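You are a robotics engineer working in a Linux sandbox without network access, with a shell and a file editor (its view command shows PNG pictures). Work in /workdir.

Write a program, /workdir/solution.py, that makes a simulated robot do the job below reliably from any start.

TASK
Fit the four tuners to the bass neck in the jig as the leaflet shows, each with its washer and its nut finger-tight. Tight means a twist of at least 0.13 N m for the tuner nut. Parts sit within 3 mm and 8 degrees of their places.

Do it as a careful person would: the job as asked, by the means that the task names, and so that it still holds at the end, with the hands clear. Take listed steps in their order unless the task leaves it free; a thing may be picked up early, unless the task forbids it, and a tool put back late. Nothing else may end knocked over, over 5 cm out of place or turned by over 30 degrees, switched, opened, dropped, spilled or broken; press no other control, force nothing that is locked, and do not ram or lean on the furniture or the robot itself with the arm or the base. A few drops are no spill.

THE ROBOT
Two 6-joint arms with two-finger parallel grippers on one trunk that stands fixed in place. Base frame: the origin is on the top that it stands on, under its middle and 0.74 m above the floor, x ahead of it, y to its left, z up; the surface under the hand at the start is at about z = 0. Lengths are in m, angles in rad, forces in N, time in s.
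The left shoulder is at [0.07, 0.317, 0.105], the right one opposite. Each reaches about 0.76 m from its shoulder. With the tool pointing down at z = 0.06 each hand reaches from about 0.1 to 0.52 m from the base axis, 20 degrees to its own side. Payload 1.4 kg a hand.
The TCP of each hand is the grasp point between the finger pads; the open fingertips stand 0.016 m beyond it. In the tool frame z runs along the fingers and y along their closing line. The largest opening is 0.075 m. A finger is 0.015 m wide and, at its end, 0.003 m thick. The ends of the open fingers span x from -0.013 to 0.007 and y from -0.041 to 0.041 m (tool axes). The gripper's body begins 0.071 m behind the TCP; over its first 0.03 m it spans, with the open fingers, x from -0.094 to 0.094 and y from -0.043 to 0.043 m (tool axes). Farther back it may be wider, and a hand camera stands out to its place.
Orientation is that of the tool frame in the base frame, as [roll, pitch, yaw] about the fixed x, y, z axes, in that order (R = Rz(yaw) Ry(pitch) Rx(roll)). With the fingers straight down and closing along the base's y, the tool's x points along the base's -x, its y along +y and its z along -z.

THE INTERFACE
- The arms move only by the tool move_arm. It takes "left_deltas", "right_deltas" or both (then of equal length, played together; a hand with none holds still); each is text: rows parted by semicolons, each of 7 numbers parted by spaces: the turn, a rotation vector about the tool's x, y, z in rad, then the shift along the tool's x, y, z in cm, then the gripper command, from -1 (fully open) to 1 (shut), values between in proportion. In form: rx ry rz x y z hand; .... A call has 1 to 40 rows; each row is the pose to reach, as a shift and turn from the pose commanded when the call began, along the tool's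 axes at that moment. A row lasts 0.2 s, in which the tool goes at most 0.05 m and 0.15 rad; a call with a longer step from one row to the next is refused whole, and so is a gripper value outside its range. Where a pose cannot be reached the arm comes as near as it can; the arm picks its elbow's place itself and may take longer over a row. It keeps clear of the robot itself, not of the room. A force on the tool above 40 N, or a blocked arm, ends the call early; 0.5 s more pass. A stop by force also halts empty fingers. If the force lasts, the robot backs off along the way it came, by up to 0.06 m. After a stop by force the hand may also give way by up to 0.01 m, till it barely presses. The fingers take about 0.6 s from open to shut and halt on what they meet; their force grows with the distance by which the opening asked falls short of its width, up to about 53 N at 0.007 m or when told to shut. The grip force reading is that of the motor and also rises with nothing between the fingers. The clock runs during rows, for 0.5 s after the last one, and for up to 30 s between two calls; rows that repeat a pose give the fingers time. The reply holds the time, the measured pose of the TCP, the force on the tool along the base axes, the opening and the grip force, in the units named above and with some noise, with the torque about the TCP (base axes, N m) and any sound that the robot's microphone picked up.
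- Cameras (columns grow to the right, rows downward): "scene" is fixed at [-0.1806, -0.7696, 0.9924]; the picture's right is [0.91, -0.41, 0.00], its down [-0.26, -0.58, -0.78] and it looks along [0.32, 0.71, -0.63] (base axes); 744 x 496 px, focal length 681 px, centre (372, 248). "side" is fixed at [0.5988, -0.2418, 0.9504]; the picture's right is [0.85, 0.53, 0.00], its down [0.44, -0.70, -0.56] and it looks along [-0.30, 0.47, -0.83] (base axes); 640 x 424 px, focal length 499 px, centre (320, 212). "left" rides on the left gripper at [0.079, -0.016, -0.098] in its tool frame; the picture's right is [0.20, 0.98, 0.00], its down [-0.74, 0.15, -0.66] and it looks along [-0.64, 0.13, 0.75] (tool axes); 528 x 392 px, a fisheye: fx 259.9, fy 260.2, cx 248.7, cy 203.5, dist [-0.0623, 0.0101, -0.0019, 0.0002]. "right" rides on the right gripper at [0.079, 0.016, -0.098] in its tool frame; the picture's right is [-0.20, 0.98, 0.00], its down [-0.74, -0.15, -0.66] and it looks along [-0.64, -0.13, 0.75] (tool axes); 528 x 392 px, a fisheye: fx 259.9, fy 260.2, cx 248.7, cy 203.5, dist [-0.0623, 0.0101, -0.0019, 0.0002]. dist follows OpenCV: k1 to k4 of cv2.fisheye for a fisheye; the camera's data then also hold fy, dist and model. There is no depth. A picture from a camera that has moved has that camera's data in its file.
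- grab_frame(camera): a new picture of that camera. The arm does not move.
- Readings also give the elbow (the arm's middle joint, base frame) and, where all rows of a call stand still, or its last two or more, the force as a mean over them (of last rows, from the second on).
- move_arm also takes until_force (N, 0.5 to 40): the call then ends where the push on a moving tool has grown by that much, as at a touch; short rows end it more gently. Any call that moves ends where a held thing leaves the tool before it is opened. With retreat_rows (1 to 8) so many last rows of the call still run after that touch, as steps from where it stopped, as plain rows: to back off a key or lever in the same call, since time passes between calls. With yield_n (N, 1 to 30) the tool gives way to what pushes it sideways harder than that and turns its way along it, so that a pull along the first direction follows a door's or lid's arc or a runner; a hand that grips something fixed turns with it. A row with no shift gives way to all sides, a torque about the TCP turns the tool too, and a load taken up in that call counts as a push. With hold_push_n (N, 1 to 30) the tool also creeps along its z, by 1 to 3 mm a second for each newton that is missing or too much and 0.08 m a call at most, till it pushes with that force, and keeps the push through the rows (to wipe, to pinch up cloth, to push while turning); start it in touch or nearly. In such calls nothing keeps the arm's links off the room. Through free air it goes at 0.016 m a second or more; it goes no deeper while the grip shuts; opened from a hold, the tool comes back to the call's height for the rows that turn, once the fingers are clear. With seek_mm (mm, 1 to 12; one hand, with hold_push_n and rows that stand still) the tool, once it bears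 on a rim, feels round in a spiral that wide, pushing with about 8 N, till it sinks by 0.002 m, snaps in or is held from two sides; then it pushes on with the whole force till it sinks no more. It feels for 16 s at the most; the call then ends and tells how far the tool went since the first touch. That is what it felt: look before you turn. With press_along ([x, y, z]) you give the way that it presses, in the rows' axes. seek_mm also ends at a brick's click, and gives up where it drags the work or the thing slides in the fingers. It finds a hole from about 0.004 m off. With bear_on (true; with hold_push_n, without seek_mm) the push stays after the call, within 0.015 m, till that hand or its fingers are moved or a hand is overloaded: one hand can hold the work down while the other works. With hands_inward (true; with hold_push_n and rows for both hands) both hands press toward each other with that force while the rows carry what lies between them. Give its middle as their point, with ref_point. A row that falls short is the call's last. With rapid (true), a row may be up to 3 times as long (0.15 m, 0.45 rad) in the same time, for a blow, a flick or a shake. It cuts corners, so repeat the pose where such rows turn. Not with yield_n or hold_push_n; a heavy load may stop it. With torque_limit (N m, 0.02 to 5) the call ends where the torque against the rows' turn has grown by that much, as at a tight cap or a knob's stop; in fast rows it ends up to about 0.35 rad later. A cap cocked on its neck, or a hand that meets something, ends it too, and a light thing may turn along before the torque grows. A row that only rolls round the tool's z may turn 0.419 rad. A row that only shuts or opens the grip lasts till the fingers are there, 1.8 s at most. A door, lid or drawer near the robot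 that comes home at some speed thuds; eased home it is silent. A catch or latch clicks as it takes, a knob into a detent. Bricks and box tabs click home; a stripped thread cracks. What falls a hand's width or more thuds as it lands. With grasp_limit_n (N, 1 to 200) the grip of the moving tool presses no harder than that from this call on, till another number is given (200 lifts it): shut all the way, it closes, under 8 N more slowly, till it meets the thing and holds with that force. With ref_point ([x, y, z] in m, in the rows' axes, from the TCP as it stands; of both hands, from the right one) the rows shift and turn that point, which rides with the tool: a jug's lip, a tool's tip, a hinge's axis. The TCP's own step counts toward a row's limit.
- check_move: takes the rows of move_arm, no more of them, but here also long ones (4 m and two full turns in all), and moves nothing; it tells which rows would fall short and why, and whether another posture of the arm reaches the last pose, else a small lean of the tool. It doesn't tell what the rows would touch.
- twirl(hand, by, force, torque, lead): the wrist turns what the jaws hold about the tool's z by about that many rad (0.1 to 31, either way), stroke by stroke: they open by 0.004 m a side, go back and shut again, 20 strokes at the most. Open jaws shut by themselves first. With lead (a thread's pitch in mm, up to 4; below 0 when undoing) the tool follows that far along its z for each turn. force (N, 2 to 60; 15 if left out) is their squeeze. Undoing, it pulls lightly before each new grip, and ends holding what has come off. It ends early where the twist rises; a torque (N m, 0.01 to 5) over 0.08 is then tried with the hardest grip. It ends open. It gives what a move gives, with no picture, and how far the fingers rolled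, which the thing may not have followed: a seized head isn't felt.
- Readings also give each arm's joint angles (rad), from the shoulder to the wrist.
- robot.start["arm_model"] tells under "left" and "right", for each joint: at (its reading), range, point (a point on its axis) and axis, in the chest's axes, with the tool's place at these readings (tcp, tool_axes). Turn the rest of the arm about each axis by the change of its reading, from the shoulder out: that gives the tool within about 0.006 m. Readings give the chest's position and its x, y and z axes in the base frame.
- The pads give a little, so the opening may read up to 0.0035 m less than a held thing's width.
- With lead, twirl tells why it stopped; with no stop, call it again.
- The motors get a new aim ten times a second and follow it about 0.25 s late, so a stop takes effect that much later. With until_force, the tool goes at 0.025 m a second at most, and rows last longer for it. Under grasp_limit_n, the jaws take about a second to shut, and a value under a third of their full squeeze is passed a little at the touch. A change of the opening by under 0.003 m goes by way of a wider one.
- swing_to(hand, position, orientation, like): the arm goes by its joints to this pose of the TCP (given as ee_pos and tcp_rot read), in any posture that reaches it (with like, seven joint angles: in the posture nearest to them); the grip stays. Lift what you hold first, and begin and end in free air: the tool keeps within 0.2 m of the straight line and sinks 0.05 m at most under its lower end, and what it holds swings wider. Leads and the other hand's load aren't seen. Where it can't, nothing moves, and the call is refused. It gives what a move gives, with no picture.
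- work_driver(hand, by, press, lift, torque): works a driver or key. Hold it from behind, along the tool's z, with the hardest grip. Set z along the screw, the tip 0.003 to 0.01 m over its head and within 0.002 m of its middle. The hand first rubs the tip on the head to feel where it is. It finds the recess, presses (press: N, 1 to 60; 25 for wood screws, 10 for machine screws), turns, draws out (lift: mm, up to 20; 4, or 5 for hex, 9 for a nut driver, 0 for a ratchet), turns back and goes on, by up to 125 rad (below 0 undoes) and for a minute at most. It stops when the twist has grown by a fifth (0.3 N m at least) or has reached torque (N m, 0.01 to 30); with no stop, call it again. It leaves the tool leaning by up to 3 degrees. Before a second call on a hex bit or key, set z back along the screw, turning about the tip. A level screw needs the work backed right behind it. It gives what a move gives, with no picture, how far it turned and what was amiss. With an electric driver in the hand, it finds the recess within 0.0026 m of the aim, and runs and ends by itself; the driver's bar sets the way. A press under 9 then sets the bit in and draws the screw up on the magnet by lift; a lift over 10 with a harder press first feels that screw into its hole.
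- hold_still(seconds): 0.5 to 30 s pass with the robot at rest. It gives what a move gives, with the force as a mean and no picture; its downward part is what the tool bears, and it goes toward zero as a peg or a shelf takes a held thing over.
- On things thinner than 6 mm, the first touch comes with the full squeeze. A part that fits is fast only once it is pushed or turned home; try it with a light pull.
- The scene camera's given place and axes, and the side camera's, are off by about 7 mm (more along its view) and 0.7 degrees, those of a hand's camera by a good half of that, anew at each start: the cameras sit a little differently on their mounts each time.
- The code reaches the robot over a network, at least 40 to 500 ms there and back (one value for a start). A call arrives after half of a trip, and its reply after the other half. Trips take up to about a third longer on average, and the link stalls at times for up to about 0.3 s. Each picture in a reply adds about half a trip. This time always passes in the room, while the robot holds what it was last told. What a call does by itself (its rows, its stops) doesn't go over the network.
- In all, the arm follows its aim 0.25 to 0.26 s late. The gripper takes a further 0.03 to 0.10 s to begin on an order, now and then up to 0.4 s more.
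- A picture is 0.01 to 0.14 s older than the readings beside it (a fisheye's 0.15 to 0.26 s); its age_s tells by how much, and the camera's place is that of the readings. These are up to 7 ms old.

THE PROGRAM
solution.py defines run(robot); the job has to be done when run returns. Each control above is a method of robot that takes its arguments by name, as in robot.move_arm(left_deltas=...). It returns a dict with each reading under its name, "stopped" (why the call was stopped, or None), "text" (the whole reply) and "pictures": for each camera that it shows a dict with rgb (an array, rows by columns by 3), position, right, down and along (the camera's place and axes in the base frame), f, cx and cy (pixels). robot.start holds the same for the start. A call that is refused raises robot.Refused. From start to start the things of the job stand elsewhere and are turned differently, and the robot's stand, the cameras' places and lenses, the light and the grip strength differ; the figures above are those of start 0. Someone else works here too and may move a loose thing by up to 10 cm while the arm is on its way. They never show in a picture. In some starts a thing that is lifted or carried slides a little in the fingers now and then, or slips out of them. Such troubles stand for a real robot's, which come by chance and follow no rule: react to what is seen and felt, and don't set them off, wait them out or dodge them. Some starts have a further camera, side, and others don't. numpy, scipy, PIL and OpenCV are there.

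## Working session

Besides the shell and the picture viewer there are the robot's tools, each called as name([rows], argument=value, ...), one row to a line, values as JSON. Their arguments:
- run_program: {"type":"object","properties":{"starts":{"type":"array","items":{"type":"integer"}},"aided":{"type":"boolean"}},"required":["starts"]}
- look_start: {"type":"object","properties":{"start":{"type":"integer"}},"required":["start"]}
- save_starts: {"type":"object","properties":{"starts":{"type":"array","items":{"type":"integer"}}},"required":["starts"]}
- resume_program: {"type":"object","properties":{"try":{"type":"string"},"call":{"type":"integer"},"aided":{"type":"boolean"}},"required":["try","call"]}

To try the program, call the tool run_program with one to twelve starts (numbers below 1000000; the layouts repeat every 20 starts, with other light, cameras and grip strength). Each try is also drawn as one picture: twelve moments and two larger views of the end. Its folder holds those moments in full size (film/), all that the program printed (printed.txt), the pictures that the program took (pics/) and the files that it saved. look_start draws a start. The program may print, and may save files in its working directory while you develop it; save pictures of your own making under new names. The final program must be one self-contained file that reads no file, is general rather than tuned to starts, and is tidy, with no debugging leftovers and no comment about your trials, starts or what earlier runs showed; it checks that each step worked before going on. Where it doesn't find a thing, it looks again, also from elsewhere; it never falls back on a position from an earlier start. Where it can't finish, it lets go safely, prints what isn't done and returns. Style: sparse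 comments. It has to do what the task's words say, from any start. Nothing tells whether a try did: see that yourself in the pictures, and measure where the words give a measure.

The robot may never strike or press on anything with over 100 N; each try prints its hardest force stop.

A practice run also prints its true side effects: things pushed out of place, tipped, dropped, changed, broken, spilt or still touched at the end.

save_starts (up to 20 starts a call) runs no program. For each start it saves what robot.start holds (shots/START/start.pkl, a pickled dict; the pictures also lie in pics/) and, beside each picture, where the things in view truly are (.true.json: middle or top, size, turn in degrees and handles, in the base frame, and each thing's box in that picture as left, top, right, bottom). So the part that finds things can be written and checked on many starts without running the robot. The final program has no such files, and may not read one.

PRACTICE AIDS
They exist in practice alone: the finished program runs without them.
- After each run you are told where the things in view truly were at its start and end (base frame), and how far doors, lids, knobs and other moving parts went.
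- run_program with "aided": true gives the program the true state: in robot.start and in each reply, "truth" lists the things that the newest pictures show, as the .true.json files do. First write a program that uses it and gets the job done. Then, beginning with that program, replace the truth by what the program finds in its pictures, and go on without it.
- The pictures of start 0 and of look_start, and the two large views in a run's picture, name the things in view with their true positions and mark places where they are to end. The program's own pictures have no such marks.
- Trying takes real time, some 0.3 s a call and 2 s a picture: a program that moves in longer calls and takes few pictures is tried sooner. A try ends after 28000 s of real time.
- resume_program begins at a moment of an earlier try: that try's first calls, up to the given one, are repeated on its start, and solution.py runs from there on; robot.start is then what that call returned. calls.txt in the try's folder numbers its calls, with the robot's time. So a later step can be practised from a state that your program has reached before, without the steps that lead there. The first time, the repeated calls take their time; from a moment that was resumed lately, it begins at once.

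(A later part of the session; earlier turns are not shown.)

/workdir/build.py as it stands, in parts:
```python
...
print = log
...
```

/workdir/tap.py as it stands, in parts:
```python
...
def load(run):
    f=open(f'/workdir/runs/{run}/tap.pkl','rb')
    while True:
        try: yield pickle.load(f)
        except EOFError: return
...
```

```bash
cd /workdir && cat src/e_bench.py src/f_hands.py
```

```text
# ---------------------------------------------------------------- the bench

SOLIDS = {'jig': [prism(JIG_HEAD, 0, 16), prism(JIG_BAR, 0, 10), prism(CRADLE, 0, 42)],
          'board': [prism(BOARD, 0, 8)] + [prism(polygon(6.5, 8) + (s * u, v), 8, 20 if s > 0 else 16)
                                             for u, v in PEGS for s in (1, -1)],
          'neck': [prism(HEAD, 0, 14), prism([(-21, 80), (21, 80), (28, 458), (-28, 458)], 0, 31)]}


CELL = .004


def footprint(solid):
    return cv2.convexHull(solid[:, :2].astype(np.float32))


def inside(solid, p, margin=0.):
    return cv2.pointPolygonTest(footprint(solid), (float(p[0]), float(p[1])), True) > -margin


def cells(points):
    return (np.asarray(points)[..., 1::-1] - (AREA[2], AREA[0])) / CELL


class Bench:
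    """The robot's two arms and what they have seen."""

    def __init__(self, robot):
        self.robot, self.estimate = robot, Estimate()
        self.arms = self.right, self.left = Arm(self, 'right'), Arm(self, 'left')
        self.parts, self.ground = [], False

    def call(self, name, **arguments):
        reply = getattr(self.robot, name)(**arguments)
        for arm in self.arms:
            arm.note(reply)
            if arm.part:
                arm.part.T = arm.tool @ arm.hold
        return reply

    def picture(self, arm):
        return arm.take(self.robot.grab_frame(camera=arm.name)['pictures'][arm.name])

    def look(self, arm, view=None, seed=None):
        view = (view or self.picture(arm)).without(arm.solids())
        masked = view.without(self.solids())
        before = arm.tool  # log
        view.agreed = self.estimate.update(arm, masked, seed=seed)
        if not view.agreed and 'jig' in masked.missed and seed is None:
            seed, score = search([view], 'jig', .012)
            if score > .35:
                view.agreed = self.estimate.update(arm, masked, seed=seed)
        view.T, view.missed = masked.T, masked.missed
        log('look', arm.name, view.agreed, view.missed or '', mm(gap(arm.tool, before)))
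        return view

    def fixtures(self, names=tuple(SOLIDS)):
        return [at(self.estimate.pose(name), solid * MM) for name in names for solid in SOLIDS[name]]

    def floors(self, p, kind):
        """The heights at which a part of this kind may lie near p."""
        jig, board = self.fixtures(['jig']), self.fixtures(['board'])
        if kind is Washer and any(inside(peg, p, .004) for peg in board[1::2]):
            return [WASHER_SEAT]
        grounds = [solid for solid in jig[:2] + board[:1] if inside(solid, p, .008) and kind is not Tuner]
        return [solid[:, 2].max() for solid in grounds] + [0] * (not any(inside(solid, p, -.005) for solid in grounds))

    def chart(self, views):
        """Maps how far each place lies inside ground that is neither table nor a known thing."""
        for view in views:
            table, known = view.plan(view.table, AREA, 0, CELL)
            self.ground = self.ground | ((table > .5) & known)
        ground = self.ground.astype(np.uint8)
        for solid in self.fixtures():
            cv2.fillConvexPoly(ground, cv2.convexHull(cells(solid).round().astype(np.int32)), 1)
        ground = cv2.morphologyEx(ground, cv2.MORPH_CLOSE, cv2.getStructuringElement(cv2.MORPH_ELLIPSE, (11, 11)))
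        ground[[0, -1]] = ground[:, [0, -1]] = 0
        self.strange = CELL * (cv2.distanceTransform(1 - ground, cv2.DIST_L2, 5)
                               - cv2.distanceTransform(ground, cv2.DIST_L2, 5))

    def strangeness(self, points):
        return sample(self.strange, np.clip(cells(points), 0, np.array(self.strange.shape[::-1]) - 1)).ravel()

    def solids(self, skip=None):
        return [solid for part in self.parts if part is not skip for solid in part.solids()]

    def admit(self, views, spot, kinds, leaning=False):
        """Adds the part that lies at a spot, if there is one."""
        solids = self.solids()
        if any(inside(solid, spot, .004) for solid in solids):
            return None
        views = [view.without(solids) for view in nearest(views, spot, 3)]
        found = [recognise(views, spot, kind, z, leaning) for kind in kinds for z in self.floors(spot, kind) if views]
        for part in sorted(filter(None, found), key=lambda part: -part.merit):
            taken = solids + self.fixtures(['neck', 'board'] if part.kind is Tuner else ['neck'])
            if not any(inside(a, b.mean(0)) for a in taken for b in part.solids()):
                self.parts.append(part)
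                return part

    def discover(self, views):
        """Adds the parts that the views show. Returns the glints that stay unexplained."""
        self.chart(views)
        views = [view.without(self.fixtures(['neck'])[1:]) for view in views]
        spots = [p for p in glints(views) if self.strangeness(p[None]) < -.008
                 and all(arm.reach(p) > .085 for arm in self.arms)]
        for u, v in PEGS:
            self.admit(views, at(self.estimate.pose('board'), np.array([u, v, 15]) * MM), [Washer])
        for kinds in ([Tuner], [Washer, Nut]):
            for spot in spots:
                self.admit(views, spot, kinds)
        known = self.solids() + self.fixtures(['neck']) + self.fixtures(['jig'])[:1]
        return sorted((p for p in spots if not any(inside(solid, p, .008) for solid in known)),
                      key=lambda p: not any(inside(solid, p, .02) for solid in self.fixtures(['jig', 'board'])))

    def other(self, arm):
        return self.left if arm is self.right else self.right

    def rise(self, arm, p, heading, level=.2):
        """Moves a hand to a place high over everything."""
        start = arm.tool
        arm.follow([arm.leaned(raised(start, max(0, min(level, p[2]) - start[2, 3])))], [arm.leaned(down(p, heading))])

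    def park(self, arm):
        p = np.r_[arm.foot[:2] + np.minimum(arm.home[:2], (.27, 1)), .2]
        if norm(arm.tool[:3, 3] - p) > .03:
            self.rise(arm, p, 0)

    def find_jig(self, arm, places):
        """Looks from one place after another until the arm's camera is fitted to the jig."""
        for x, y in places:
            p = np.array([x, y, .17])
            self.rise(arm, p, arm.outward(p) / 2)
            view = self.picture(arm)
            self.estimate.update(arm, view, fingers=True)
            T, score = search([view.without(arm.solids())], 'jig', .012)
            log(arm.name, 'jig', T[:2, 3] / MM, round(score, 2))
            if score < .35:
                continue
            if arm is self.right:
                self.estimate.place('jig', T, jig_shape(True), [1e-5] * 6)
            view = self.look(arm, view, seed=T)
            if 'jig' in view.agreed:
                return view
        raise Trouble('the jig is not to be seen')

    def tour(self, arm, places):
        arm.opening = .004
        views = []
        for u, v, heading in places:
            p = at(self.estimate.pose('jig'), (u, v, .16))
            p[0] = max(p[0], arm.foot[0] + .13)
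            self.rise(arm, p, heading * DEG)
            views.append(self.look(arm))
        return views

    def get_bearings(self):
        for arm in self.arms:
            self.estimate.update(arm, arm.take(self.robot.start['pictures'][arm.name]), fingers=True)
            arm.follow([arm.leaned(raised(arm.tool, .21 - arm.tool[2, 3]))])
        self.park(self.left)
        self.find_jig(self.right, [(.26, -.1), (.26, 0), (.2, -.2), (.33, -.15)])
        views = self.tour(self.right, [(0, 0, 0), (.12, .02, 0), (.06, .13, 20)])
        for name, z, shape in (('neck', .02, neck_shape(True)), ('board', .008, board_shape())):
            T, score = search(views, name, z)
            T, agreement = fit(views, shape, T, (.006, .006, 1e-5, 1e-5, 1e-5, .04), (10, 8, 6, 4, 3, 2, 2))
            log(name, T[:2, 3] / MM, round(score, 2), round(agreement, 2))
            self.estimate.place(name, T, shape, (.002, .002, 1e-5, 1e-5, 1e-5, .01))
        views += self.tour(self.right, [(-.05, .13, 0)])
        self.park(self.right)
        jig = self.estimate.pose('jig')
        views.append(self.find_jig(self.left, [at(jig, (u, v, 0))[:2] for u, v in ((0, .12), (.03, .07), (-.04, .1))]))
        views += self.tour(self.left, [(.08, .22, -20), (-.06, .3, 0), (.09, .37, 0), (-.05, .47, 0), (.12, .5, 0)])
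        self.glints = self.discover(views)
# ---------------------------------------------------------------- picking up and putting down

def hand_points(width):
    """Points on the fingers and the corners of the gripper's body, in the tool frame."""
    rows = [(x, y, -71) for x in (-94, 0, 94) for y in (-43, 43)]
    for z in np.r_[16, 13:-50:-5]:
        far, thick = np.interp(z, (-54, 13, 16), (-68, -7, -4)), np.interp(z, (-54, -10, 16), (25, 7, 3))
        rows += [(x, s * (width / 2 / MM + t), z) for x in np.linspace(far, 6.5, int((6.5 - far) / 7) + 2)
                 for s in (-1, 1) for t in (0, thick)]
    return np.array(rows) * MM


class Obstacles:
    """Upright prisms around some solids, and the table. Height above them counts fourfold."""

    def __init__(self, solids):
        self.planes = np.zeros((len(solids) + 1, 16, 4)) - [0, 0, 0, 1]
        self.planes[:, -1] = 0, 0, 4, 0
        for planes, solid in zip(self.planes, solids):
            hull = cv2.approxPolyDP(footprint(solid), 3e-4, True)[:15, 0]
            out = (np.roll(hull, -1, 0) - hull)[:, ::-1] * [1, -1]
            out /= norm(out)[:, None]
            planes[:len(hull), :2], planes[:len(hull), 3] = out, -(solid[:, :2] @ out.T).max(0)
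            planes[-1, 3] = -4 * solid[:, 2].max()

    def distances(self, points):
        return (self.planes[..., :3] @ points.T + self.planes[..., 3:]).max(1).min(0)

    def clearance(self, points):
        return self.distances(points).min()


def fingertips(heading, pitch):
    """The tool pose with the fingertips' lowest corner on the level of the origin."""
    return down(UP * .006 * abs(np.sin(pitch)), heading, pitch) @ frame(-TIP)


class Hands(Bench):
    def obstacles(self, skip=None):
        return Obstacles(self.fixtures() + self.solids(skip))

    def travel(self, arm, T):
        """Takes a hand over whatever is in the way; a load is carried no higher than it has to be."""
        start, obstacles = arm.tool, self.obstacles(arm.part)
        points = hand_points(arm.opening if arm.part is None else arm.width)
        if arm.part:
            points = np.vstack([points] + [at(inv(start), solid) for solid in arm.part.solids()])
        assert room(arm.joints(T)) > 0  # log
        lowest = max(min(start[2, 3], .13), T[2, 3], 0 if arm.part or apart(start, T) < .02 else .095)
        for level in np.arange(lowest, max(lowest, .2) + .01, .01):
            over = [arm.leaned(raised(P, max(level - P[2, 3], 0))) for P in (start, T)]
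            way = np.linspace(*map(arm.joints, over), 3 + int(apart(start, T) / .02 + norm(gap(start, T)[3:]) / .3))
            tools = (true_tool(arm.side, q, np.zeros(6), self.estimate.x[arm.slots]) for q in way)
            if min(map(room, way)) > .03 and all(obstacles.clearance(at(tool, points) - [0, 0, .008]) > .012 for tool in tools):
                break
        arm.follow(over[:1], over[1:], [T])

    def effort(self, arm, T, points, obstacles, lift):
        """How awkward a tool pose is; infinite if it does not fit or cannot be left upward."""
        q = arm.joints(T)
        slack = min(room(q), room(arm.joints(raised(T, lift))))
        clear = obstacles.clearance(at(T, points)) if slack > .04 else 0
        if clear < .0015:
            return np.inf
        strange = self.strangeness(at(T, [(-.094, 0, -.071), (.11, 0, -.09), (0, -.06, -.07), (0, .06, -.07)])).max()
        return (3 * tilt_of(T) + .2 * q[5] ** 2 + 4 * max(.2 - slack, 0) + 300 * max(.0045 - clear, 0)
                + 30 * max(strange, 0))

    def grasps(self, arm, part, steepest):
        """The ways to take hold of a part, easiest first: (effort, tool pose)."""
        kind, obstacles = part.kind, self.obstacles(part)
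        base, headings = part.T @ flat(0, 0, max(kind.grip, .0005 - part.T[2, 3])), kind.turns
        if part.leans:
            base = frame(part.middle - [0, 0, .005])
            headings = np.arctan2(part.T[1, 2], part.T[0, 2]) + np.array([0, 180, -10, 170, 10, 190]) * DEG
        points = np.r_[hand_points(kind.width), hand_points(kind.width + SPARE)]
        found = []
        for heading in headings:
            for pitch in np.arange(0, steepest + 1, 10) * DEG:
                T = base @ fingertips(heading, pitch)
                effort = self.effort(arm, T, points, obstacles, kind.height - kind.grip + .02)
                if effort < np.inf:
                    found.append((effort, T))
        return sorted(found, key=lambda pair: pair[0])

    def stance(self, arm, part, hold, places, lift):
        """The easiest of the places for a part held so: (effort, the part's pose)."""
        obstacles, points = self.obstacles(part), hand_points(part.kind.width + SPARE)
        return min(((self.effort(arm, T @ inv(hold), points, obstacles, lift), T) for T in places),
                   key=lambda pair: pair[0], default=(np.inf, None))

    def confirm(self, view, part):
        """Fits a lying part to a close view; whether it is there."""
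        views = [view.without(self.solids(part))]
        if part.views:
            T, agreement = agrees(views + part.views, part, LEANING)
            part.T = T if agreement > .4 else part.T
            return agreement > .05
        T, agreement = agrees(views, part, LYING, (8, 6, 4, 3, 2, 2))
        log(' confirm', part.kind.name, round(agreement, 2), mm(gap(T, part.T)))
        if agreement < .5:
            spot = at(part.T, -part.kind.guesses[0][0][:3, 3] + [0, 0, .007])
            found = recognise(views, spot, part.kind, part.T[2, 3])
            if found is None:
                return False
            T = found.T
        part.T = T
        return True

    def pick(self, arm, part, T):
        kind, hold = part.kind, inv(T) @ part.T
        self.park(self.other(arm))
        arm.opening = kind.width + SPARE
        self.travel(arm, raised(T, kind.height - kind.grip + .016))
        if not self.confirm(self.look(arm), part):
            self.parts.remove(part)
            raise Trouble(f'a {kind.name} is no longer where it was')
        moved = part.T @ inv(hold)
        turn = 0 if kind is Washer else wrap(yaw_of(moved) - yaw_of(T), np.diff(kind.turns)[0] if kind is Nut else 2 * np.pi)
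        T = nudged(T, np.r_[part.middle - at(T @ hold, (0, 0, kind.height / 2)), 0, 0, turn])
        arm.follow(arm.straight(raised(T, .008)), arm.straight(T, raised(T, .008)), pace=.4)
        log(' down', arm.miss(T) / MM, arm.force)
        if norm(arm.miss(T)) > kind.leeway:
            arm.settle(T, kind.leeway)
        hold = inv(arm.tool) @ part.T
        hold[1, 3] -= at(hold, (0, 0, kind.grip if kind is Tuner else kind.height / 2))[1]
        arm.grip(0)
        log(' grip', kind.name, round(arm.width / MM, 1), arm.miss(T) / MM, arm.force)
        if not kind.width - .0045 < arm.width < kind.width + .004:
            raise Trouble(f'the fingers missed a {kind.name}')
        part.views = []
        arm.carry(part, hold)
        arm.line(raised(T, .016))

    def check_hold(self, arm):
        """Measures how the part sits in the fingers."""
        view, part = self.look(arm), arm.part
        guesses = [Part(part.kind, arm.tool @ flat(0, 0, slide) @ arm.hold) for slide in part.kind.slides]
        fits = [agrees([view], guess, (.0015, .0015, z, .04, .04, .06), (6, 4, 3, 2, 2))
                for guess, z in zip(guesses, [.0007] + [.002] * 4)]
        T, agreement = fits[0] if fits[0][1] > .6 else best(fits)
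        log(' hold', round(agreement, 2), mm(gap(inv(arm.tool) @ T, arm.hold)), round(arm.width / MM, 1))
        if agreement > .45:
            part.T, arm.hold = T, inv(arm.tool) @ T
        return agreement > .45

    def let_go(self, arm, lift=True):
        part = arm.part
        arm.carry(None)
        arm.grip(part.kind.width + SPARE)
        if lift:
            top = max(solid[:, 2].max() for solid in part.solids())
            arm.line(arm.leaned(raised(arm.tool, top + .016 - at(arm.tool, TIP)[2])), .6)

    def free_spots(self, part, user):
        """Clear places on the table that `user` reaches with ease, nearest to the part first."""
        grid = np.mgrid[.13:.46:.01, -.3:.56:.01, 0:1].reshape(3, -1).T
        reach = user.reach(grid)
        grid = grid[(reach > .2) & (reach < .41) & (self.strangeness(grid) < -.045)]
        jig = self.estimate.pose('jig')
        solids = self.fixtures() + self.solids(part) + [at(jig, solid * MM) for solid in SOLIDS['neck']]
        clear = Obstacles([solid + [0, 0, 1] for solid in solids]).distances(grid + [0, 0, .5])
        grid, clear = grid[clear > .03], clear[clear > .03]
        return grid[np.argsort(norm(grid - part.T[:3, 3]) - 4 * np.minimum(clear, .05))]

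    def shift(self, part, user):
        """Lays a part flat on a clear place within easy reach of `user`."""
        options = [(effort + .3 * (arm is not user), arm, T) for arm in self.arms
                   for effort, T in self.grasps(arm, part, 40)[:3]]
        obstacles, spots = self.obstacles(part), self.free_spots(part, user)
        for _, arm, T in sorted(options, key=lambda option: option[0]):
            hold, lying = inv(T) @ part.T, part.T
            if part.leans:
                axis = np.cross(lying[:3, 2], (0, 0, 1))
                lying = nudged(lying, np.r_[0, 0, 0, axis / norm(axis) * min(tilt_of(lying), 35 * DEG)])
            lying = frame(-lying[:3, 3]) @ lying
            points = np.vstack(Part(part.kind, lying).solids())
            lowest = min(points[:, 2].min(), at(lying @ inv(hold), hand_points(arm.width))[:, 2].min() - .001)
            for p in spots[arm.reach(spots) < .48][:40]:
                turns = [flat(*p[:2], -lowest, yaw) for yaw in np.arange(0, 360, 20) * DEG]
                places = [turn @ lying for turn in turns if obstacles.clearance(at(turn, points) + [0, 0, .004]) > .01]
                effort, place = self.stance(arm, part, hold, places, .03)
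                if effort < 3 * tilt_of(lying @ inv(hold)) + 1:
                    log('shift', part.kind.name, arm.name, part.T[:3, 3] / MM, round(tilt_of(T) / DEG), 'to', p / MM)
                    self.pick(arm, part, T)
                    target = place @ inv(hold)
                    self.travel(arm, raised(target, .014))
                    arm.line(target, .25)
                    log(' put', arm.miss(target) / MM, arm.force)
                    if norm(arm.miss(target)[2:]) > .0012:
                        arm.settle(target, .0015)
                    self.let_go(arm)
                    part.T = flat(*part.middle[:2], 0, yaw_of(part.T))
                    return
        raise Trouble(f'there is no way to move a {part.kind.name}')

    def fetch(self, part, places, steepest, lift):
        """Picks a part up in a hand that can set it at one of the places. Returns the hand."""
        for _ in range(3):
            choice = (np.inf,)
            for arm in self.arms:
                near = arm is self.fitter or arm.reach(places[0][:3, 3]) < .38
                for effort, T in self.grasps(arm, part, steepest) if near and not part.leans else ():
                    if effort >= choice[0]:
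                        break
                    total = effort + self.stance(arm, part, inv(T) @ part.T, places, lift)[0]
                    choice = min(choice, (total, arm, T), key=lambda option: option[0])
            if choice[0] < 2.5:
                total, arm, T = choice
                log('fetch', part.kind.name, arm.name, round(total, 2), part.T[:3, 3] / MM, round(tilt_of(T) / DEG))
                self.pick(arm, part, T)
                return arm
            self.shift(part, self.fitter)
        raise Trouble(f'no hand can bring a {part.kind.name} to its place')
```

```bash
cd /workdir && cat src/g_job.py; cat tap.py rp.py viz.py tmp/ed.py tmp/ck.py
```

```text
# ---------------------------------------------------------------- the job

NECK_SEAT, THREAD_TOP, POST_TOP, BALANCE = .023, .047, .066, .2


class Neck:
    name, width, weight, solids = 'neck', .049, 2.8, SOLIDS['neck']


class Job(Hands):
    stage = 'tuners'

    @property
    def jig(self):
        return self.estimate.pose('jig')

    @property
    def fitter(self):
        """The arm that is best placed for the jig's head."""
        return min(self.arms, key=lambda arm: abs(arm.reach(self.jig[:3, 3]) - .27))

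    def pocket(self, post):
        u, v = HOLES[post]
        return self.jig @ flat(u * MM, v * MM, POCKET_FLOOR, 0 if u > 0 else np.pi)

    def fitted(self, kind):
        return [part for part in self.parts if part.kind is kind and part.post is not None]

    def open_posts(self, kind):
        return sorted({0, 1, 2, 3} - {part.post for part in self.fitted(kind)})

    def loose(self, kind):
        return sorted((part for part in self.parts if part.kind is kind and part.post is None),
                      key=lambda part: apart(part.T, self.jig))

    def next_part(self, kind):
        if not self.loose(kind):
            raise Trouble(f'a {kind.name} is not to be found')
        return self.loose(kind)[0]

    def peer(self, arm, u, v, z):
        """Looks at the jig's head from above."""
        self.park(self.other(arm))
        arm.opening = .004
        self.rise(arm, at(self.jig, (u, v, z)), yaw_of(self.jig))
        return self.look(arm)

    def tipped(self, post, side, tip, short, z):
        """A tuner with one inner corner of its housing tipped down, `short` of that corner of its pocket."""
        corner = np.array([-12.2, 12.5 if side > 0 else -16.8, 0]) * MM
        turn = np.array([-6 * side, -7, 0]) * DEG * tip
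        return self.pocket(post) @ frame(corner + [short, -side * short, z], turn) @ frame(-corner)

    def seat_tuner(self):
        """Tips one corner into the pocket, slides it home and lowers the rest."""
        part, posts = self.next_part(Tuner), self.open_posts(Tuner)
        arm = self.fetch(part, [self.pocket(post) for post in posts], 10, .03)
        post, side = min(((post, side) for post in posts for side in (-1, 1)), key=lambda way: sum(
            self.stance(arm, part, arm.hold, [T], .03)[0] for T in (self.pocket(way[0]), self.tipped(*way, 1, .0025, .002))))
        self.travel(arm, self.tipped(post, side, 1, .0025, .022) @ inv(arm.hold))
        self.check_hold(arm)
        inward, grasp = self.pocket(post)[:3, :3] @ (-1, side, 0), inv(arm.hold)
        arm.settle(self.tipped(post, side, 1, .0025, .007) @ grasp, .0012, arm.hold[:3, 3])
        for tip, short, z, sideways, downward in ((1, .0025, .001, 0, 1.5), (1, -.0007, .001, 2.5, 2), (0, -.0007, 0, 2.5, 3)):
            arm.line(self.tipped(post, side, tip, short, z) @ grasp, .2, sideways * inward - downward * UP)
            log(' in', side, mm(gap(inv(self.pocket(post)) @ part.T, inv(self.pocket(post)) @ self.tipped(post, side, tip, short, z))), arm.force)
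        arm.shake(arm.aim_for(arm.joints(self.pocket(post) @ grasp), -2 * UP), .6, 8)
        log(' home', post, mm(gap(inv(self.pocket(post)) @ part.T, np.eye(4))), arm.force)
        self.let_go(arm)
        part.T, part.post = self.pocket(post), post

    def check_tuners(self):
        views = [self.peer(self.right, .035, v, .11) for v in (-.07, .07)]
        for part in self.fitted(Tuner):
            pocket, seen = self.pocket(part.post), [view.without(self.solids(part)) for view in views]
            guesses = [pocket] + [pocket @ frame((-y / 50, x / 50, .002), (x, y, 0)) for x, y, _ in ring(.13, 8)]
            fits = [agrees(seen, Part(Tuner, T), (.002, .002, .002, .1, .1, .1), (5, 4, 3, 2, 2, 2)) for T in guesses]
            part.T, agreement = best(fits)
            log(' tuner', part.post, round(agreement, 2), mm(gap(inv(pocket) @ part.T, np.eye(4))), round(fits[0][1], 2), mm(gap(inv(pocket) @ fits[0][0], np.eye(4))))
            if agreement < .3:
                self.parts.remove(part)
            elif tilt_of(part.T) > 4 * DEG or norm(part.T[:3, 3] - pocket[:3, 3]) > .0024:
                part.post, part.views = None, seen
        if not self.open_posts(Tuner):
            self.stage = 'neck'

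    def neck_grasp(self, arm):
        """The tool pose on the neck's shaft with which the whole way is easiest."""
        start, goal = self.estimate.pose('neck'), raised(self.jig, NECK_SEAT)
        way = start, raised(start, .055), raised(self.jig, .088), goal
        obstacles, points = Obstacles(self.fixtures(['jig', 'board']) + self.solids()), hand_points(Neck.width + SPARE)
        found = []
        for shift in (0, -.01, .01, -.02, .02):
            for pitch in np.arange(0, 46, 5) * DEG:
                grasp = flat(0, BALANCE + shift, .004) @ fingertips(-np.pi / 2, pitch)
                slack = min(room(arm.joints(T @ grasp)) for T in way)
                if slack > .05 and min(obstacles.clearance(at(T @ grasp, points)) for T in (start, goal)) > .002:
                    found.append((grasp, -2 * pitch - 40 * abs(shift) - 6 * max(.2 - slack, 0)))
        if not found:
            raise Trouble('there is no way to take hold of the neck')
        log('neck grasp', best(found)[1], best(found)[0][:3, 3] / MM, tilt_of(best(found)[0]) / DEG)
        return best(found)[0]

    def sight_neck(self, eye):
        """Measures how the neck lies in the left hand. Returns how far it has slid."""
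        arm, view = self.left, self.picture(eye).without(eye.solids())
        guess, fits = arm.tool @ arm.hold, []
        for slide in (0, .007, .014, .021, -.007):
            fits.append(fit([view], neck_shape(True), raised(guess, -slide), (.005, .005, .01, .05, .03, .03),
                            (10, 8, 6, 4, 3, 2, 2)))
            if fits[-1][1] > .7:
                break
        T, agreement = best(fits)
        log(' neck', eye.name, round(agreement, 2), mm(gap(T @ flat(0, BALANCE), guess @ flat(0, BALANCE))),
            'on jig', mm(gap(inv(self.jig) @ T, np.eye(4))), arm.force)
        if agreement < .4:
            raise Trouble('the neck is not to be seen')
        arm.part.T, arm.hold = T, inv(arm.tool) @ T
        return norm(at(T, (0, BALANCE, 0)) - at(guess, (0, BALANCE, 0)))

    def lift_neck(self):
        arm = self.left
        grasp = self.neck_grasp(arm)
        arm.opening = Neck.width + SPARE
        self.travel(arm, raised(self.estimate.pose('neck') @ grasp, .045))
        for _ in range(4):
            self.look(arm)
            T = self.estimate.pose('neck') @ grasp
            arm.line(raised(T, .008))
            arm.settle(T, .002)
            self.look(arm)
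            neck = Part(Neck, self.estimate.pose('neck'))
            hold = inv(arm.tool) @ neck.T
            arm.grip(0)
            log(' grip', arm.width / MM, arm.miss(T) / MM, arm.force)
            arm.carry(neck, hold)
            arm.line(raised(T, .025), .3)
            if self.sight_neck(arm) < .005:
                return
            arm.line(raised(arm.tool, -neck.T[2, 3]), .3)
            self.let_go(arm, False)

    def set_neck(self):
        arm, jig = self.left, self.jig
        self.peer(self.right, .035, -.01, .15)
        self.lift_neck()
        for places in ((raised(arm.part.T, .03), jig @ flat(.11, 0, .055)), (jig @ flat(.11, 0, .088), raised(jig, .088))):
            up, over = (T @ inv(arm.hold) for T in places)
            arm.follow(arm.straight(up), arm.straight(over, up), pace=.4)
            self.sight_neck(arm)
        self.stage = 'lower'

    def bring_neck(self, level, within, tries):
        """Steers the headstock to a level over the posts; returns how much too high it stays."""
        arm, goal = self.left, raised(self.jig, level)
        log('level', level)
        for _ in range(tries):
            arm.settle(goal @ inv(arm.hold), within, arm.hold[:3, 3], 2)
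            self.sight_neck(self.right)
            if norm(gap(arm.part.T, goal)[:3] * [1, 1, .4]) < within:
                break
        return arm.part.T[2, 3] - level

    def lower_neck(self):
        arm, eye = self.left, self.right
        self.sight_neck(eye)
        for level, within, tries in ((.072, .001, 4), (.06, .002, 1), (.051, .001, 2), (.042, .002, 2), (.032, .002, 2), (.022, .002, 2)):
            self.bring_neck(level, within, tries)
        self.let_go(arm)
        self.picture(eye)
        self.picture(arm)
        self.stage = 'washers'

    def check_neck(self):
        estimate = self.estimate
        estimate.marks['jig'].shape = None
        estimate.place('neck', raised(self.jig, NECK_SEAT + .002), neck_shape(False), (.001, .001, .002, .01, .01, .005))
        self.look(self.right)
        self.park(self.left)
        for v in (-.05, .06):
            self.peer(self.right, .01, v, .13)
            log(' neck at', mm(gap(inv(self.jig) @ estimate.pose('neck'), np.eye(4))))

    def on_post(self, post, z, yaw=0.):
        """The pose on a post at a height over the headstock."""
        return self.estimate.pose('neck') @ flat(*np.array(HOLES[post]) * MM, HEAD_TOP + z, yaw)

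    def over_post(self, kind):
        """Brings a washer or a nut down a free post to just above its thread."""
        part, posts = self.next_part(kind), self.open_posts(kind)
        places = {post: [self.on_post(post, .002, yaw) for yaw in np.arange(0, 360, 15) * DEG] for post in posts}
        arm = self.fetch(part, places[posts[0]], 0, .045)
        post = posts[0]
        yaw = yaw_of(inv(self.on_post(post, 0)) @ self.stance(arm, part, arm.hold, places[post], .045)[1])
        self.travel(arm, self.on_post(post, .04, yaw) @ inv(arm.hold))
        self.check_hold(arm)
        arm.settle(self.on_post(post, .034, yaw) @ inv(arm.hold), .0012, arm.hold[:3, 3])
        arm.line(self.on_post(post, .015, yaw) @ inv(arm.hold), .25)
        log(' post', post, mm(gap(part.T, self.on_post(post, .015, yaw))), arm.force)
        arm.settle(self.on_post(post, .012, yaw) @ inv(arm.hold), .0007, arm.hold[:3, 3])
        return arm, part, post, yaw

    def fit_washer(self):
        arm, part, post, yaw = self.over_post(Washer)
        arm.shake(arm.aim_for(arm.joints(self.on_post(post, .005, yaw) @ inv(arm.hold))))
        log(' down', mm(gap(part.T, self.on_post(post, 0, yaw))), arm.force)
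        self.let_go(arm, False)
        arm.line(raised(arm.tool, .04), .5)
        part.T, part.post = self.on_post(post, 0), post
        view = self.look(arm).without(self.solids(part))
        T, agreement = agrees([view], part, LEANING)
        log(' washer', post, round(agreement, 2), mm(gap(T, part.T)))

    def fit_nut(self):
        arm, part, post, yaw = self.over_post(Nut)
        self.picture(arm)
        arm.shake(arm.aim_for(arm.joints(self.on_post(post, .008, yaw) @ inv(arm.hold)), -3 * UP))
        log(' down', mm(gap(part.T, self.on_post(post, 0, yaw))), arm.force)
        self.picture(arm)
        self.stage = 'twirl'

    def turn_nut(self):
        arm = self.fitter
        part, post = arm.part, self.open_posts(Nut)[0]
        arm.carry(None)
        for k in range(4):
            reply = self.call('twirl', hand=arm.name, by=(3, 6.3, 12, 12)[k], torque=.2, lead=1)
            log(' twirl', at(inv(self.on_post(post, 0)) @ arm.tool, TIP) / MM, arm.force, arm.width / MM, reply['stopped'],
                [line for line in reply['text'].split('\n') if not line.startswith(('left_', 'right_', 'chest', 'time'))])
            arm.aim = arm.q.copy()
            self.picture(arm)
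        self.stage = 'end'

    def next_step(self):
        if self.stage == 'tuners':
            return self.seat_tuner if self.open_posts(Tuner) else self.check_tuners
        if self.stage == 'neck':
            return self.set_neck
        if self.stage == 'lower':
            return self.lower_neck
        if self.stage == 'washers':
            if self.estimate.marks['jig'].shape is not None:
                return self.check_neck
            return self.fit_washer if self.open_posts(Washer) else self.fit_nut
        if self.stage == 'twirl':
            return self.turn_nut

    def work(self):
        if not self.parts:
            self.get_bearings()
        for _ in range(12):
            step = self.next_step()
            if step is None:
                break
            step()
            mark(self, step.__name__)


def run(robot):
    Job(robot).work()
"""dev only: records every robot call; replays them offline"""
import pickle,os,sys,time,traceback
class Tap:
    def __init__(s,robot):
        s._r=robot; s.start=robot.start; s.Refused=robot.Refused; s._f=open('tap.pkl','wb'); s.n=0; s.t=robot.start.get('time_s'); s._put('start',{},robot.start)
    def _put(s,name,kw,r): pickle.dump((name,kw,r),s._f); s._f.flush()
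    def __getattr__(s,name):
        def f(**kw):
            try: r=getattr(s._r,name)(**kw)
            except s.Refused as e: s._put(name,kw,str(e)); raise
            s.n+=1; s.t=r.get('time_s',s.t); s._put(name,kw,r); return r
        return f
def load(run):
    f=open(f'/workdir/runs/{run}/tap.pkl','rb')
    while True:
        try: yield pickle.load(f)
        except EOFError: return
class End(BaseException): pass
class Replay:
    class Refused(Exception): pass
    def __init__(s,run): s._g=load(run); s.start=next(s._g)[2]; s.n=0; s.t=s.start.get('time_s')
    def __getattr__(s,name):
        def f(**kw):
            e=next(s._g,None)
            if e is None or e[0]!=name: raise End(f'{s.n} {name} {e and e[0]}')
            if isinstance(e[2],str): raise s.Refused(e[2])
            s.n+=1; s.t=e[2].get('time_s',s.t); return e[2]
        return f
import glob,io
def dump(job,G,name):
    class P(pickle.Pickler):
        def persistent_id(s,o):
            if o is job.robot: return '@robot'
            if isinstance(o,type) and G.get(o.__name__) is o and o.__module__==G['__name__']: return o.__name__
    with open(name,'wb') as f: P(f,4).dump(job)
def undump(name,G,robot):
    class U(pickle.Unpickler):
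        def persistent_load(s,k): return robot if k=='@robot' else G[k]
    return U(open(name,'rb')).load()
def checkpoint_for(t,st):
    c=sorted(glob.glob(f'/workdir/runs/*_start{st}/ck_{t:.1f}.pkl')); return c[-1]
"""dev only: replay a run offline with the current code; keeps every look"""
import core,tap,sys,os
from viz import *
np.set_printoptions(precision=1,suppress=True,linewidth=170,legacy='1.25')
def replay(run,fn=None,quiet=True):
    R=tap.Replay(run); src=f'/workdir/runs/{run}/from.txt'; b=tap.undump(open(src).read(),vars(core),R) if os.path.exists(src) else core.Job(R); core.mark=lambda j,w:j.call('hold_still',seconds=.5); b.looks=[]; look=b.look
    core.print=core.log=(lambda *a,**k:None) if quiet else (lambda *a,**k:print(f'[{R.n}]',*a))
    def keep(arm,*a,**k):
        T0=arm.tool; v=look(arm,*a,**k); v.arm=arm; v.tool=arm.tool; v.jump=gap(arm.tool,T0)*np.repeat([1000,57.3],3); v.n=R.n; v.x=b.estimate.x.copy(); v.rgb=np.clip(v.layers[0][...,:3],0,255).astype('u1')
        v.items=[(m.shape,b.estimate.pose(n)) for n,m in b.estimate.marks.items() if m.shape is not None]; v.parts=[copy.copy(p) for p in b.parts]; b.looks.append(v); return v
    b.look=keep
    try: (fn or (lambda b:b.work()))(b)
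    except tap.End as e: print('end of log',e)
    return b
from core import *
from sheet import sheet
def draw(v,items,scale=2,rgb=None):
    rgb=v.layers[0][...,:3] if rgb is None else rgb
    a=cv2.resize(np.clip(rgb,0,255).astype('uint8')[...,::-1],None,fx=scale,fy=scale,interpolation=cv2.INTER_CUBIC)
    m=cv2.resize(v.clear,None,fx=scale,fy=scale,interpolation=cv2.INTER_NEAREST); a[cv2.morphologyEx(m,cv2.MORPH_GRADIENT,np.ones((2,2)))>0]=(255,80,0)
    for sh,T in items:
        X,n,hit,w=v.edges(sh,T,2.5); u=v.project(X)
        for p,h,ww in zip(u,hit,w): cv2.circle(a,tuple(np.round(scale*(p+.5)-.5).astype(int)),1 if scale<4 else 2,(0,255,255) if np.linalg.norm(p-h)<.9 else (0,0,255),-1)
    return a
def crop(a,v,p,scale,r):
    u=(scale*v.project(np.array(p,float))).astype(int); R=r*scale; b=cv2.copyMakeBorder(a,R,R,R,R,0); u=np.clip(u,0,np.array(a.shape[1::-1])-1); return b[u[1]:u[1]+2*R,u[0]:u[0]+2*R]
import pickle,json,glob
def views(st):
    L,P=pickle.load(open('/workdir/views.pkl','rb'))[st]; V=[]
    for d in L:
        v=View(d['pic']); v.T=d['T']; v.tool=d['tool']; v.hand=d['hand']; v.rgb=d['pic']['rgb']
        for s in hand_solids(d['w']): v.hide(at(v.tool,s))
        V.append(v)
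    return V,P
def truth(st,name):
    T={}
    for f in glob.glob(f'/workdir/shots/{st%20}/pics/*.true.json'):
        for t in json.load(open(f))['things']:
            if t['name']==name: T[tuple(t['centre'])]=t
    return list(T.values())
def top(v,T,z,x0,x1,y0,y1,res=.125,grid=5):
    x,y=np.meshgrid(np.arange(x0,x1,res),np.arange(y1,y0,-res)); uv=v.project(at(T,np.dstack([x,y,x*0+z])*MM)).astype('f4')
    a=cv2.remap(v.rgb,uv[...,0],uv[...,1],cv2.INTER_CUBIC)[...,::-1].copy()
    if grid:
        for gx in range(-500,500,grid):
            for gy in range(-500,500,grid):
                if x0<=gx<x1 and y0<gy<=y1: cv2.circle(a,(int((gx-x0)/res),int((y1-gy)/res)),2 if gx==0 or gy==0 else 1,(0,255,255) if gx%10==0 and gy%10==0 else (255,0,0),-1)
    return a
def toworld(st,P):
    nk=truth(st,'bass neck')[0]
    return P['neck']@inv(flat(*nk['centre'][:2],0,(nk['yaw']+90)*DEG)@flat(0,-.194))
def sub(f,*pairs):
    f='/workdir/src/'+f; s=open(f).read()
    for a,b in pairs:
        assert s.count(a)==1,(f,a,s.count(a))
        s=s.replace(a,b)
    open(f,'w').write(s)
def between(f,a,b,new):
    f='/workdir/src/'+f; s=open(f).read(); i=s.index(a); j=s.index(b,i) if b else len(s)
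    open(f,'w').write(s[:i]+new+s[j:])
import sys; sys.path.insert(0,'/workdir')
from rp import *
ims=[]
for run,ns in (('013_start15',(134,136)),('013_start16',(144,146))):
    src=open(f'/workdir/runs/{run}/solution.py').read().split('\nimport sys, traceback')[0]
    exec(src,vars(core))
    b=replay(run)
    for v in b.looks:
        if v.n in ns:
            a=draw(v,[(core.Tuner.shape,b.pocket(k)) for k in range(4)],2)
            ims.append(a[:460,150:900])
sheet(ims,2,'v/a.png')
```

```bash
cd /workdir && ls runs | tail -20; tail -40 runs/014_start16/log.txt | cut -c1-420; tail -20 runs/014_start16/calls.txt | cut -c1-200; cat runs/014_start16/printed.txt | tail -30
```

```text
008_start19
008_start2
008_start3
008_start4
008_start5
008_start6
008_start8
008_start9
009_start0
009_start15
009_start7
010_start15
010_start16
010_start7
011_start16
012_start16
013_start15
013_start16
013_start2
014_start16
[99 669]  settle [-0.8  0.5  0.1] [-0.1  0.9  3.  -0.  -0.7 -0.7]
[100 670]  grip washer 23.7 [-0.4  0.9  0. ] [-0.8  0.6  0.1]
[103 677]  put [-0.   0.6  0.2] [-0.3  0.3  1.3]
[105 680] fetch washer right 0.76 [170.3  49.8   0. ] 0
[108 690] look right {'neck', 'board'}  [ 0.1 -0.1  0.1 -0.  -0.  -0. ]
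[108 690]  confirm washer 1.0 [-0.8 -0.3 -0.  -0.   0.  -0. ]
[109 692]  down [1.3 1.  2.8] [0.8 0.2 1.5]
[110 696]  settle [1.1 0.7 1.5] [-0.5  1.4 -0.2  0.6  0.2  0.2]
[111 699]  settle [0.8 0.2 1.5] [-0.7  0.2 -0.7  1.1  0.5 -0.8]
[112 700]  grip washer 22.0 [0.4 0.2 1.5] [ 0.4 -0.2  0.2]
[115 705] look right {'neck', 'board'}  [ 0.  -0.   0.1  0.  -0.  -0. ]
[115 705]  hold 0.75 [ 0.2  0.2 -0.1  0.5 -1.3 -0. ] 22.0
[116 709]  settle [-0.2 -0.4 -0.7] [-0.   1.2  3.2 -1.2  0.3  0.1]
[117 711]  post 3 [ 0.7  0.9 -0.6  0.  -0.2  0. ] [0.8 0.7 1.1]
[118 715]  settle [ 1.6  0.3 -0.1] [-1.   2.4  1.9 -2.  -0.3 -0.9]
[119 718]  settle [ 0.5  0.  -0.1] [-1.1  3.2  1.2 -1.9 -0.  -0.9]
[120 722]  down [ 0.2  0.3  5.9  0.3 -0.1 -0.2] [ 0.2  0.4 -0.3]
[123 725] look right {'neck', 'board'}  [ 0.1  0.3  0.2  0.1 -0.1  0. ]
[123 725]  washer 3 0.38 [-0.2  0.3 -0.  -0.1 -0.2  0. ]
[124 726] MARK fit_washer
[124 726] fetch nut right 0.06 [ 340.8 -113.4    0. ] 0
[126 729] look right {'neck', 'board'}  [ 0.4 -0.5 -0.1 -0.  -0.  -0.1]
[126 729]  confirm nut 0.93 [ 0.5 -0.1  0.   0.  -0.   3.1]
[127 732]  down [1.7 0.1 0.5] [ 0.4 -0.2  1.1]
[128 735]  settle [ 0.3 -0.4  0.6] [-0.4  1.6  1.1  0.5  0.1  1.6]
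[129 736]  grip nut 17.9 [ 0.1 -0.2  0.6] [-1.1 -0.9  0. ]
[132 741] look right {'neck', 'board'}  [-0.2  0.1  0.   0.   0.   0. ]
[132 741]  hold 0.0 [ 1.  -0.   0.2 -0.4  0.  -0.3] 17.9
[133 744]  settle [1.  0.5 0.7] [ 0.4  1.5  0.7 -0.6  0.7 -0.4]
[134 746]  post 0 [-0.3  0.1 -1.8 -0.1 -0.2  0.1] [-0.1  1.4  0.7]
[135 750]  settle [ 0.3 -1.  -0.5] [-0.8  2.1  0.8 -0.5 -0.3 -3.3]
[136 754]  settle [ 0.3 -0.5 -0.5] [-1.5  3.   0.5 -0.4 -0.8 -3.2]
[138 758]  down [ 0.2  0.6  5.8  0.3  0.2 -0.4] [ 0.3 -0.2  1.2]
[140 759] MARK fit_nut
[141 825]  twirl [ 4.6 -6.6  3. ] [1.  0.4 0.9] 74.6 None ['fingers rolled: 1.955', 'strokes: 4']
[143 891]  twirl [-0.9 -7.2 10.3] [1.1 0.3 0. ] 74.89999999999999 None ['fingers rolled: 0.541', 'strokes: 2']
[145 943]  twirl [ -2.7 -18.    0.3] [0.2 0.  0.6] 0.1 the grip shut on nothing ['fingers rolled: 0.0', 'strokes: 0', 'stopped: the grip shut on nothing']
[147 945]  twirl [ -3.  -17.    0.5] [ 0.  -0.1  0.5] 0.1 the jaws are shut, and hold nothing ['fingers rolled: 0.0', 'strokes: 0', 'stopped: the jaws are shut, and hold nothing']
[149 947] MARK turn_nut
[149 947] END
330 738.0 s move_arm
331 740.7 s move_arm
332 740.8 s grab_frame
333 744.5 s move_arm
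334 746.4 s move_arm
335 750.0 s move_arm
336 753.6 s move_arm
337 753.8 s grab_frame
338 757.5 s move_arm
339 757.6 s grab_frame
340 758.8 s hold_still
341 825.1 s twirl
342 825.3 s grab_frame
343 890.6 s twirl
344 890.7 s grab_frame
345 943.1 s twirl
346 943.2 s grab_frame
347 945.4 s twirl
348 945.5 s grab_frame
349 946.7 s hold_still
```

View /workdir/start0/pics/000_scene.png

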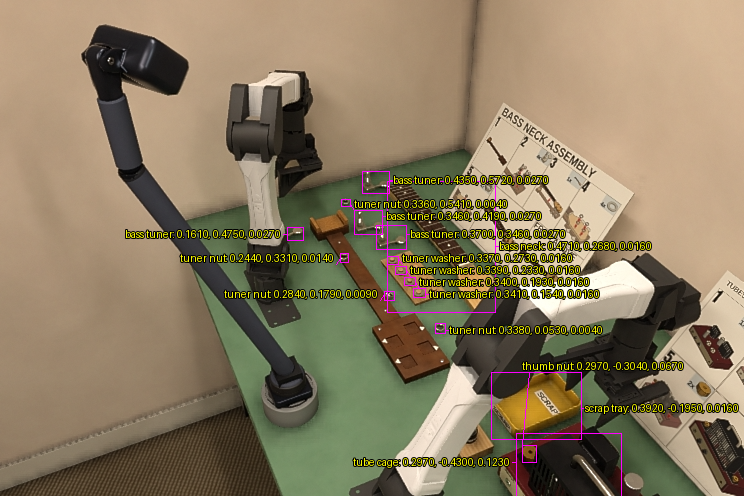

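```bash
cd /workdir && cat > tmp/tq.py <<'E'
import sys; sys.path.insert(0,'/workdir')
import tap,numpy as np
np.set_printoptions(precision=3,suppress=True,linewidth=170)
prev=None
for i,(n,kw,r) in enumerate(tap.load('014_start16')):
    if isinstance(r,str) or 'right_torque' not in r: continue
    q=np.array(r['right_joint angles'])
    if i>95 and prev is not None: print(i,n,np.array(r['right_force']),np.array(r['right_torque']),r.get('right_mean torque'),(q-prev)[[0,4,5,6]] if len(q)>6 else (q-prev)[[0,4,5]], r['right_grip_force'])
    prev=q
    if i==138: print(r['text'])
E
python tmp/tq.py
```

```text
96 move_arm [2.3 0.8 1. ] [ 0.01 -0.04 -0.04] None [ 0.     0.     0.    -0.002] 0.1
98 move_arm [1.2 0.9 0.8] [-0.01  0.02 -0.02] None [0. 0. 0. 0.] 0.0
99 move_arm [0.9 1.2 0.4] [ 0.03 -0.03 -0.03] None [0. 0. 0. 0.] 0.0
100 move_arm [ 1.  -0.4  1.8] [ 0.    0.02 -0.04] None [0.    0.001 0.    0.   ] 0.0
101 move_arm [2.  0.2 1.2] [-0.02 -0.05 -0.01] None [0. 0. 0. 0.] 0.1
102 move_arm [1.8 0.4 1.2] [ 0.02 -0.04 -0.05] None [-0.001  0.     0.     0.   ] 0.0
103 move_arm [1.2 0.4 1.7] [-0.02 -0.02 -0.03] None [0. 0. 0. 0.] 0.0
104 move_arm [ 1.  -0.1  0.8] [ 0.02  0.   -0.03] None [ 0.     0.    -0.002  0.   ] 0.1
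105 move_arm [ 1.5 -0.3  0.8] [-0.02 -0.02 -0.01] None [0. 0. 0. 0.] 0.0
106 move_arm [ 1.  -0.3  0.3] [ 0.04 -0.02 -0.02] None [0. 0. 0. 0.] 0.1
107 move_arm [ 0.5 -0.9  0.4] [-0.03  0.03 -0.03] None [ 1.267 -0.206 -0.014 -0.136] 0.0
109 move_arm [0.8 0.2 1.5] [-0.05  0.01 -0.02] None [ 0.001 -0.075  0.     0.002] 0.1
110 move_arm [0.  0.9 0.3] [-0.06  0.02 -0.01] None [-0.001  0.002  0.002  0.   ] 0.0
111 move_arm [0.4 0.2 0.6] [0.03 0.01 0.  ] None [ 0.001  0.002 -0.002 -0.002] 0.1
112 move_arm [-0.5  0.3 -0.2] [-0.02 -0.01 -0.01] None [0. 0. 0. 0.] 52.6
113 move_arm [ 0.9  0.3 -1. ] [0.05 0.03 0.01] None [-0.001  0.047  0.     0.   ] 53.3
114 move_arm [1.5 1.7 0.4] [0.01 0.02 0.01] None [-0.561  0.     0.009  0.016] 53.1
116 move_arm [-0.1 -0.6 -0.1] [ 0.    0.   -0.01] None [-0.007  0.    -0.007 -0.007] 53.0
117 move_arm [0.8 0.7 1.1] [-0.02  0.   -0.01] None [ 0.002 -0.073  0.     0.002] 52.9
118 move_arm [0.  0.9 0.2] [0.01 0.   0.02] None [-0.002 -0.014 -0.002 -0.004] 53.1
119 move_arm [0.4 0.2 0.7] [ 0.01  0.02 -0.01] None [0.004 0.003 0.002 0.004] 52.9
120 move_arm [ 0.2  0.4 -0.3] [-0.03  0.01  0.04] None [-0.002 -0.028 -0.003  0.   ] 53.0
121 move_arm [0.  0.5 0.2] [-0.02 -0.01 -0.01] None [ 0.     0.    -0.002  0.   ] 0.0
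122 move_arm [ 0.  -0.1 -2. ] [-0.04 -0.02 -0.03] None [-0.003  0.156  0.    -0.002] 0.0
124 hold_still [-0.3 -0.2 -1.7] [ 0.03 -0.01 -0.02] None [0. 0. 0. 0.] 0.0
125 move_arm [-1.7 -0.3  0.3] [ 0.01  0.01 -0.01] None [-0.047 -0.103  0.005  0.028] 0.1
127 move_arm [ 0.4 -0.2  1.1] [-0.03  0.01 -0.04] None [ 0.003 -0.079  0.    -0.046] 0.0
128 move_arm [-0.2  0.1 -0.2] [-0.03  0.02 -0.03] None [ 0.     0.     0.002 -0.001] 0.0
129 move_arm [-0.8 -0.4  1.1] [-0.02  0.01 -0.01] None [0.002 0.    0.    0.001] 52.7
130 move_arm [-0.5 -0.2 -2.2] [ 0.03 -0.02  0.01] None [-0.002  0.054  0.    -0.005] 53.4
131 move_arm [2.1 1.1 1.3] [ 0.02  0.05 -0.02] None [-0.174  0.101  0.007  0.072] 53.1
133 move_arm [0.2 0.8 0.8] [ 0.01 -0.01  0.01] None [-0.004 -0.028  0.    -0.006] 53.2
134 move_arm [-0.1  1.4  0.7] [-0.03  0.01  0.03] None [ 0.    -0.078  0.     0.002] 52.8
135 move_arm [-0.2 -0.1 -0.5] [-0.04  0.    0.03] None [-0.003 -0.005 -0.004 -0.007] 53.0
136 move_arm [-0.3 -0.2 -1. ] [0.01 0.06 0.02] None [0.001 0.    0.002 0.007] 53.5
138 move_arm [ 0.3 -0.2  1.2] [-0.03 -0.05  0.03] None [ 0.    -0.021 -0.003  0.005] 52.6
time_s: 757.5
left_ee_pos: [0.3559, 0.2843, 0.2013]
left_tcp_rot: [-3.127, 0.183, 3.126]
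left_force: [-0.9, -0.5, -0.5]
left_torque: [-0.03, -0.04, -0.03]
left_width: 0.0366
left_grip_force: 0.1
left_joint angles: [0.044, 0.138, 0.0, 1.354, 1.466, 1.562, 0.028]
left_elbow: [0.1171, 0.2968, 0.3674]
right_ee_pos: [0.2845, -0.1975, 0.0634]
right_tcp_rot: [3.136, -0.07, -2.618]
right_force: [0.3, -0.2, 1.2]
right_torque: [-0.03, -0.05, 0.03]
right_width: 0.0179
right_grip_force: 52.6
right_joint angles: [0.443, 0.166, 0.0, 1.906, 1.14, 1.573, -0.079]
right_elbow: [0.1182, -0.2739, 0.3666]
right joints allow a turn about the tool's z of: [2.269, -2.094]
chest position: [0.0001, -0.0001, 0.105]
chest axes: [[1.0, 0.0, 0.0], [0.0, 1.0, 0.0], [0.0, 0.0, 1.0]]
140 hold_still [0.5 0.4 0.3] [-0.01 -0.08  0.04] None [0. 0. 0. 0.] 52.7
141 twirl [ 1.5 -0.2  0.8] [-0.01  0.07  0.05] None [-0.169 -0.054  0.007  2.135] 0.0
143 twirl [ 2.   0.  -0.5] [-0.02  0.06  0.02] None [-0.012  0.029 -0.002  0.003] 0.0
145 twirl [ 0.7 -0.8  0.8] [-0.04  0.02 -0.01] None [-0.018 -0.007  0.029 -0.003] 0.1
147 twirl [ 0.2 -0.4  0.5] [-0.02  0.01  0.  ] None [ 0.     0.    -0.001  0.   ] 0.1
149 hold_still [-0.2 -0.3  1. ] [-0.05  0.02  0.02] None [0. 0. 0. 0.] 0.0
```

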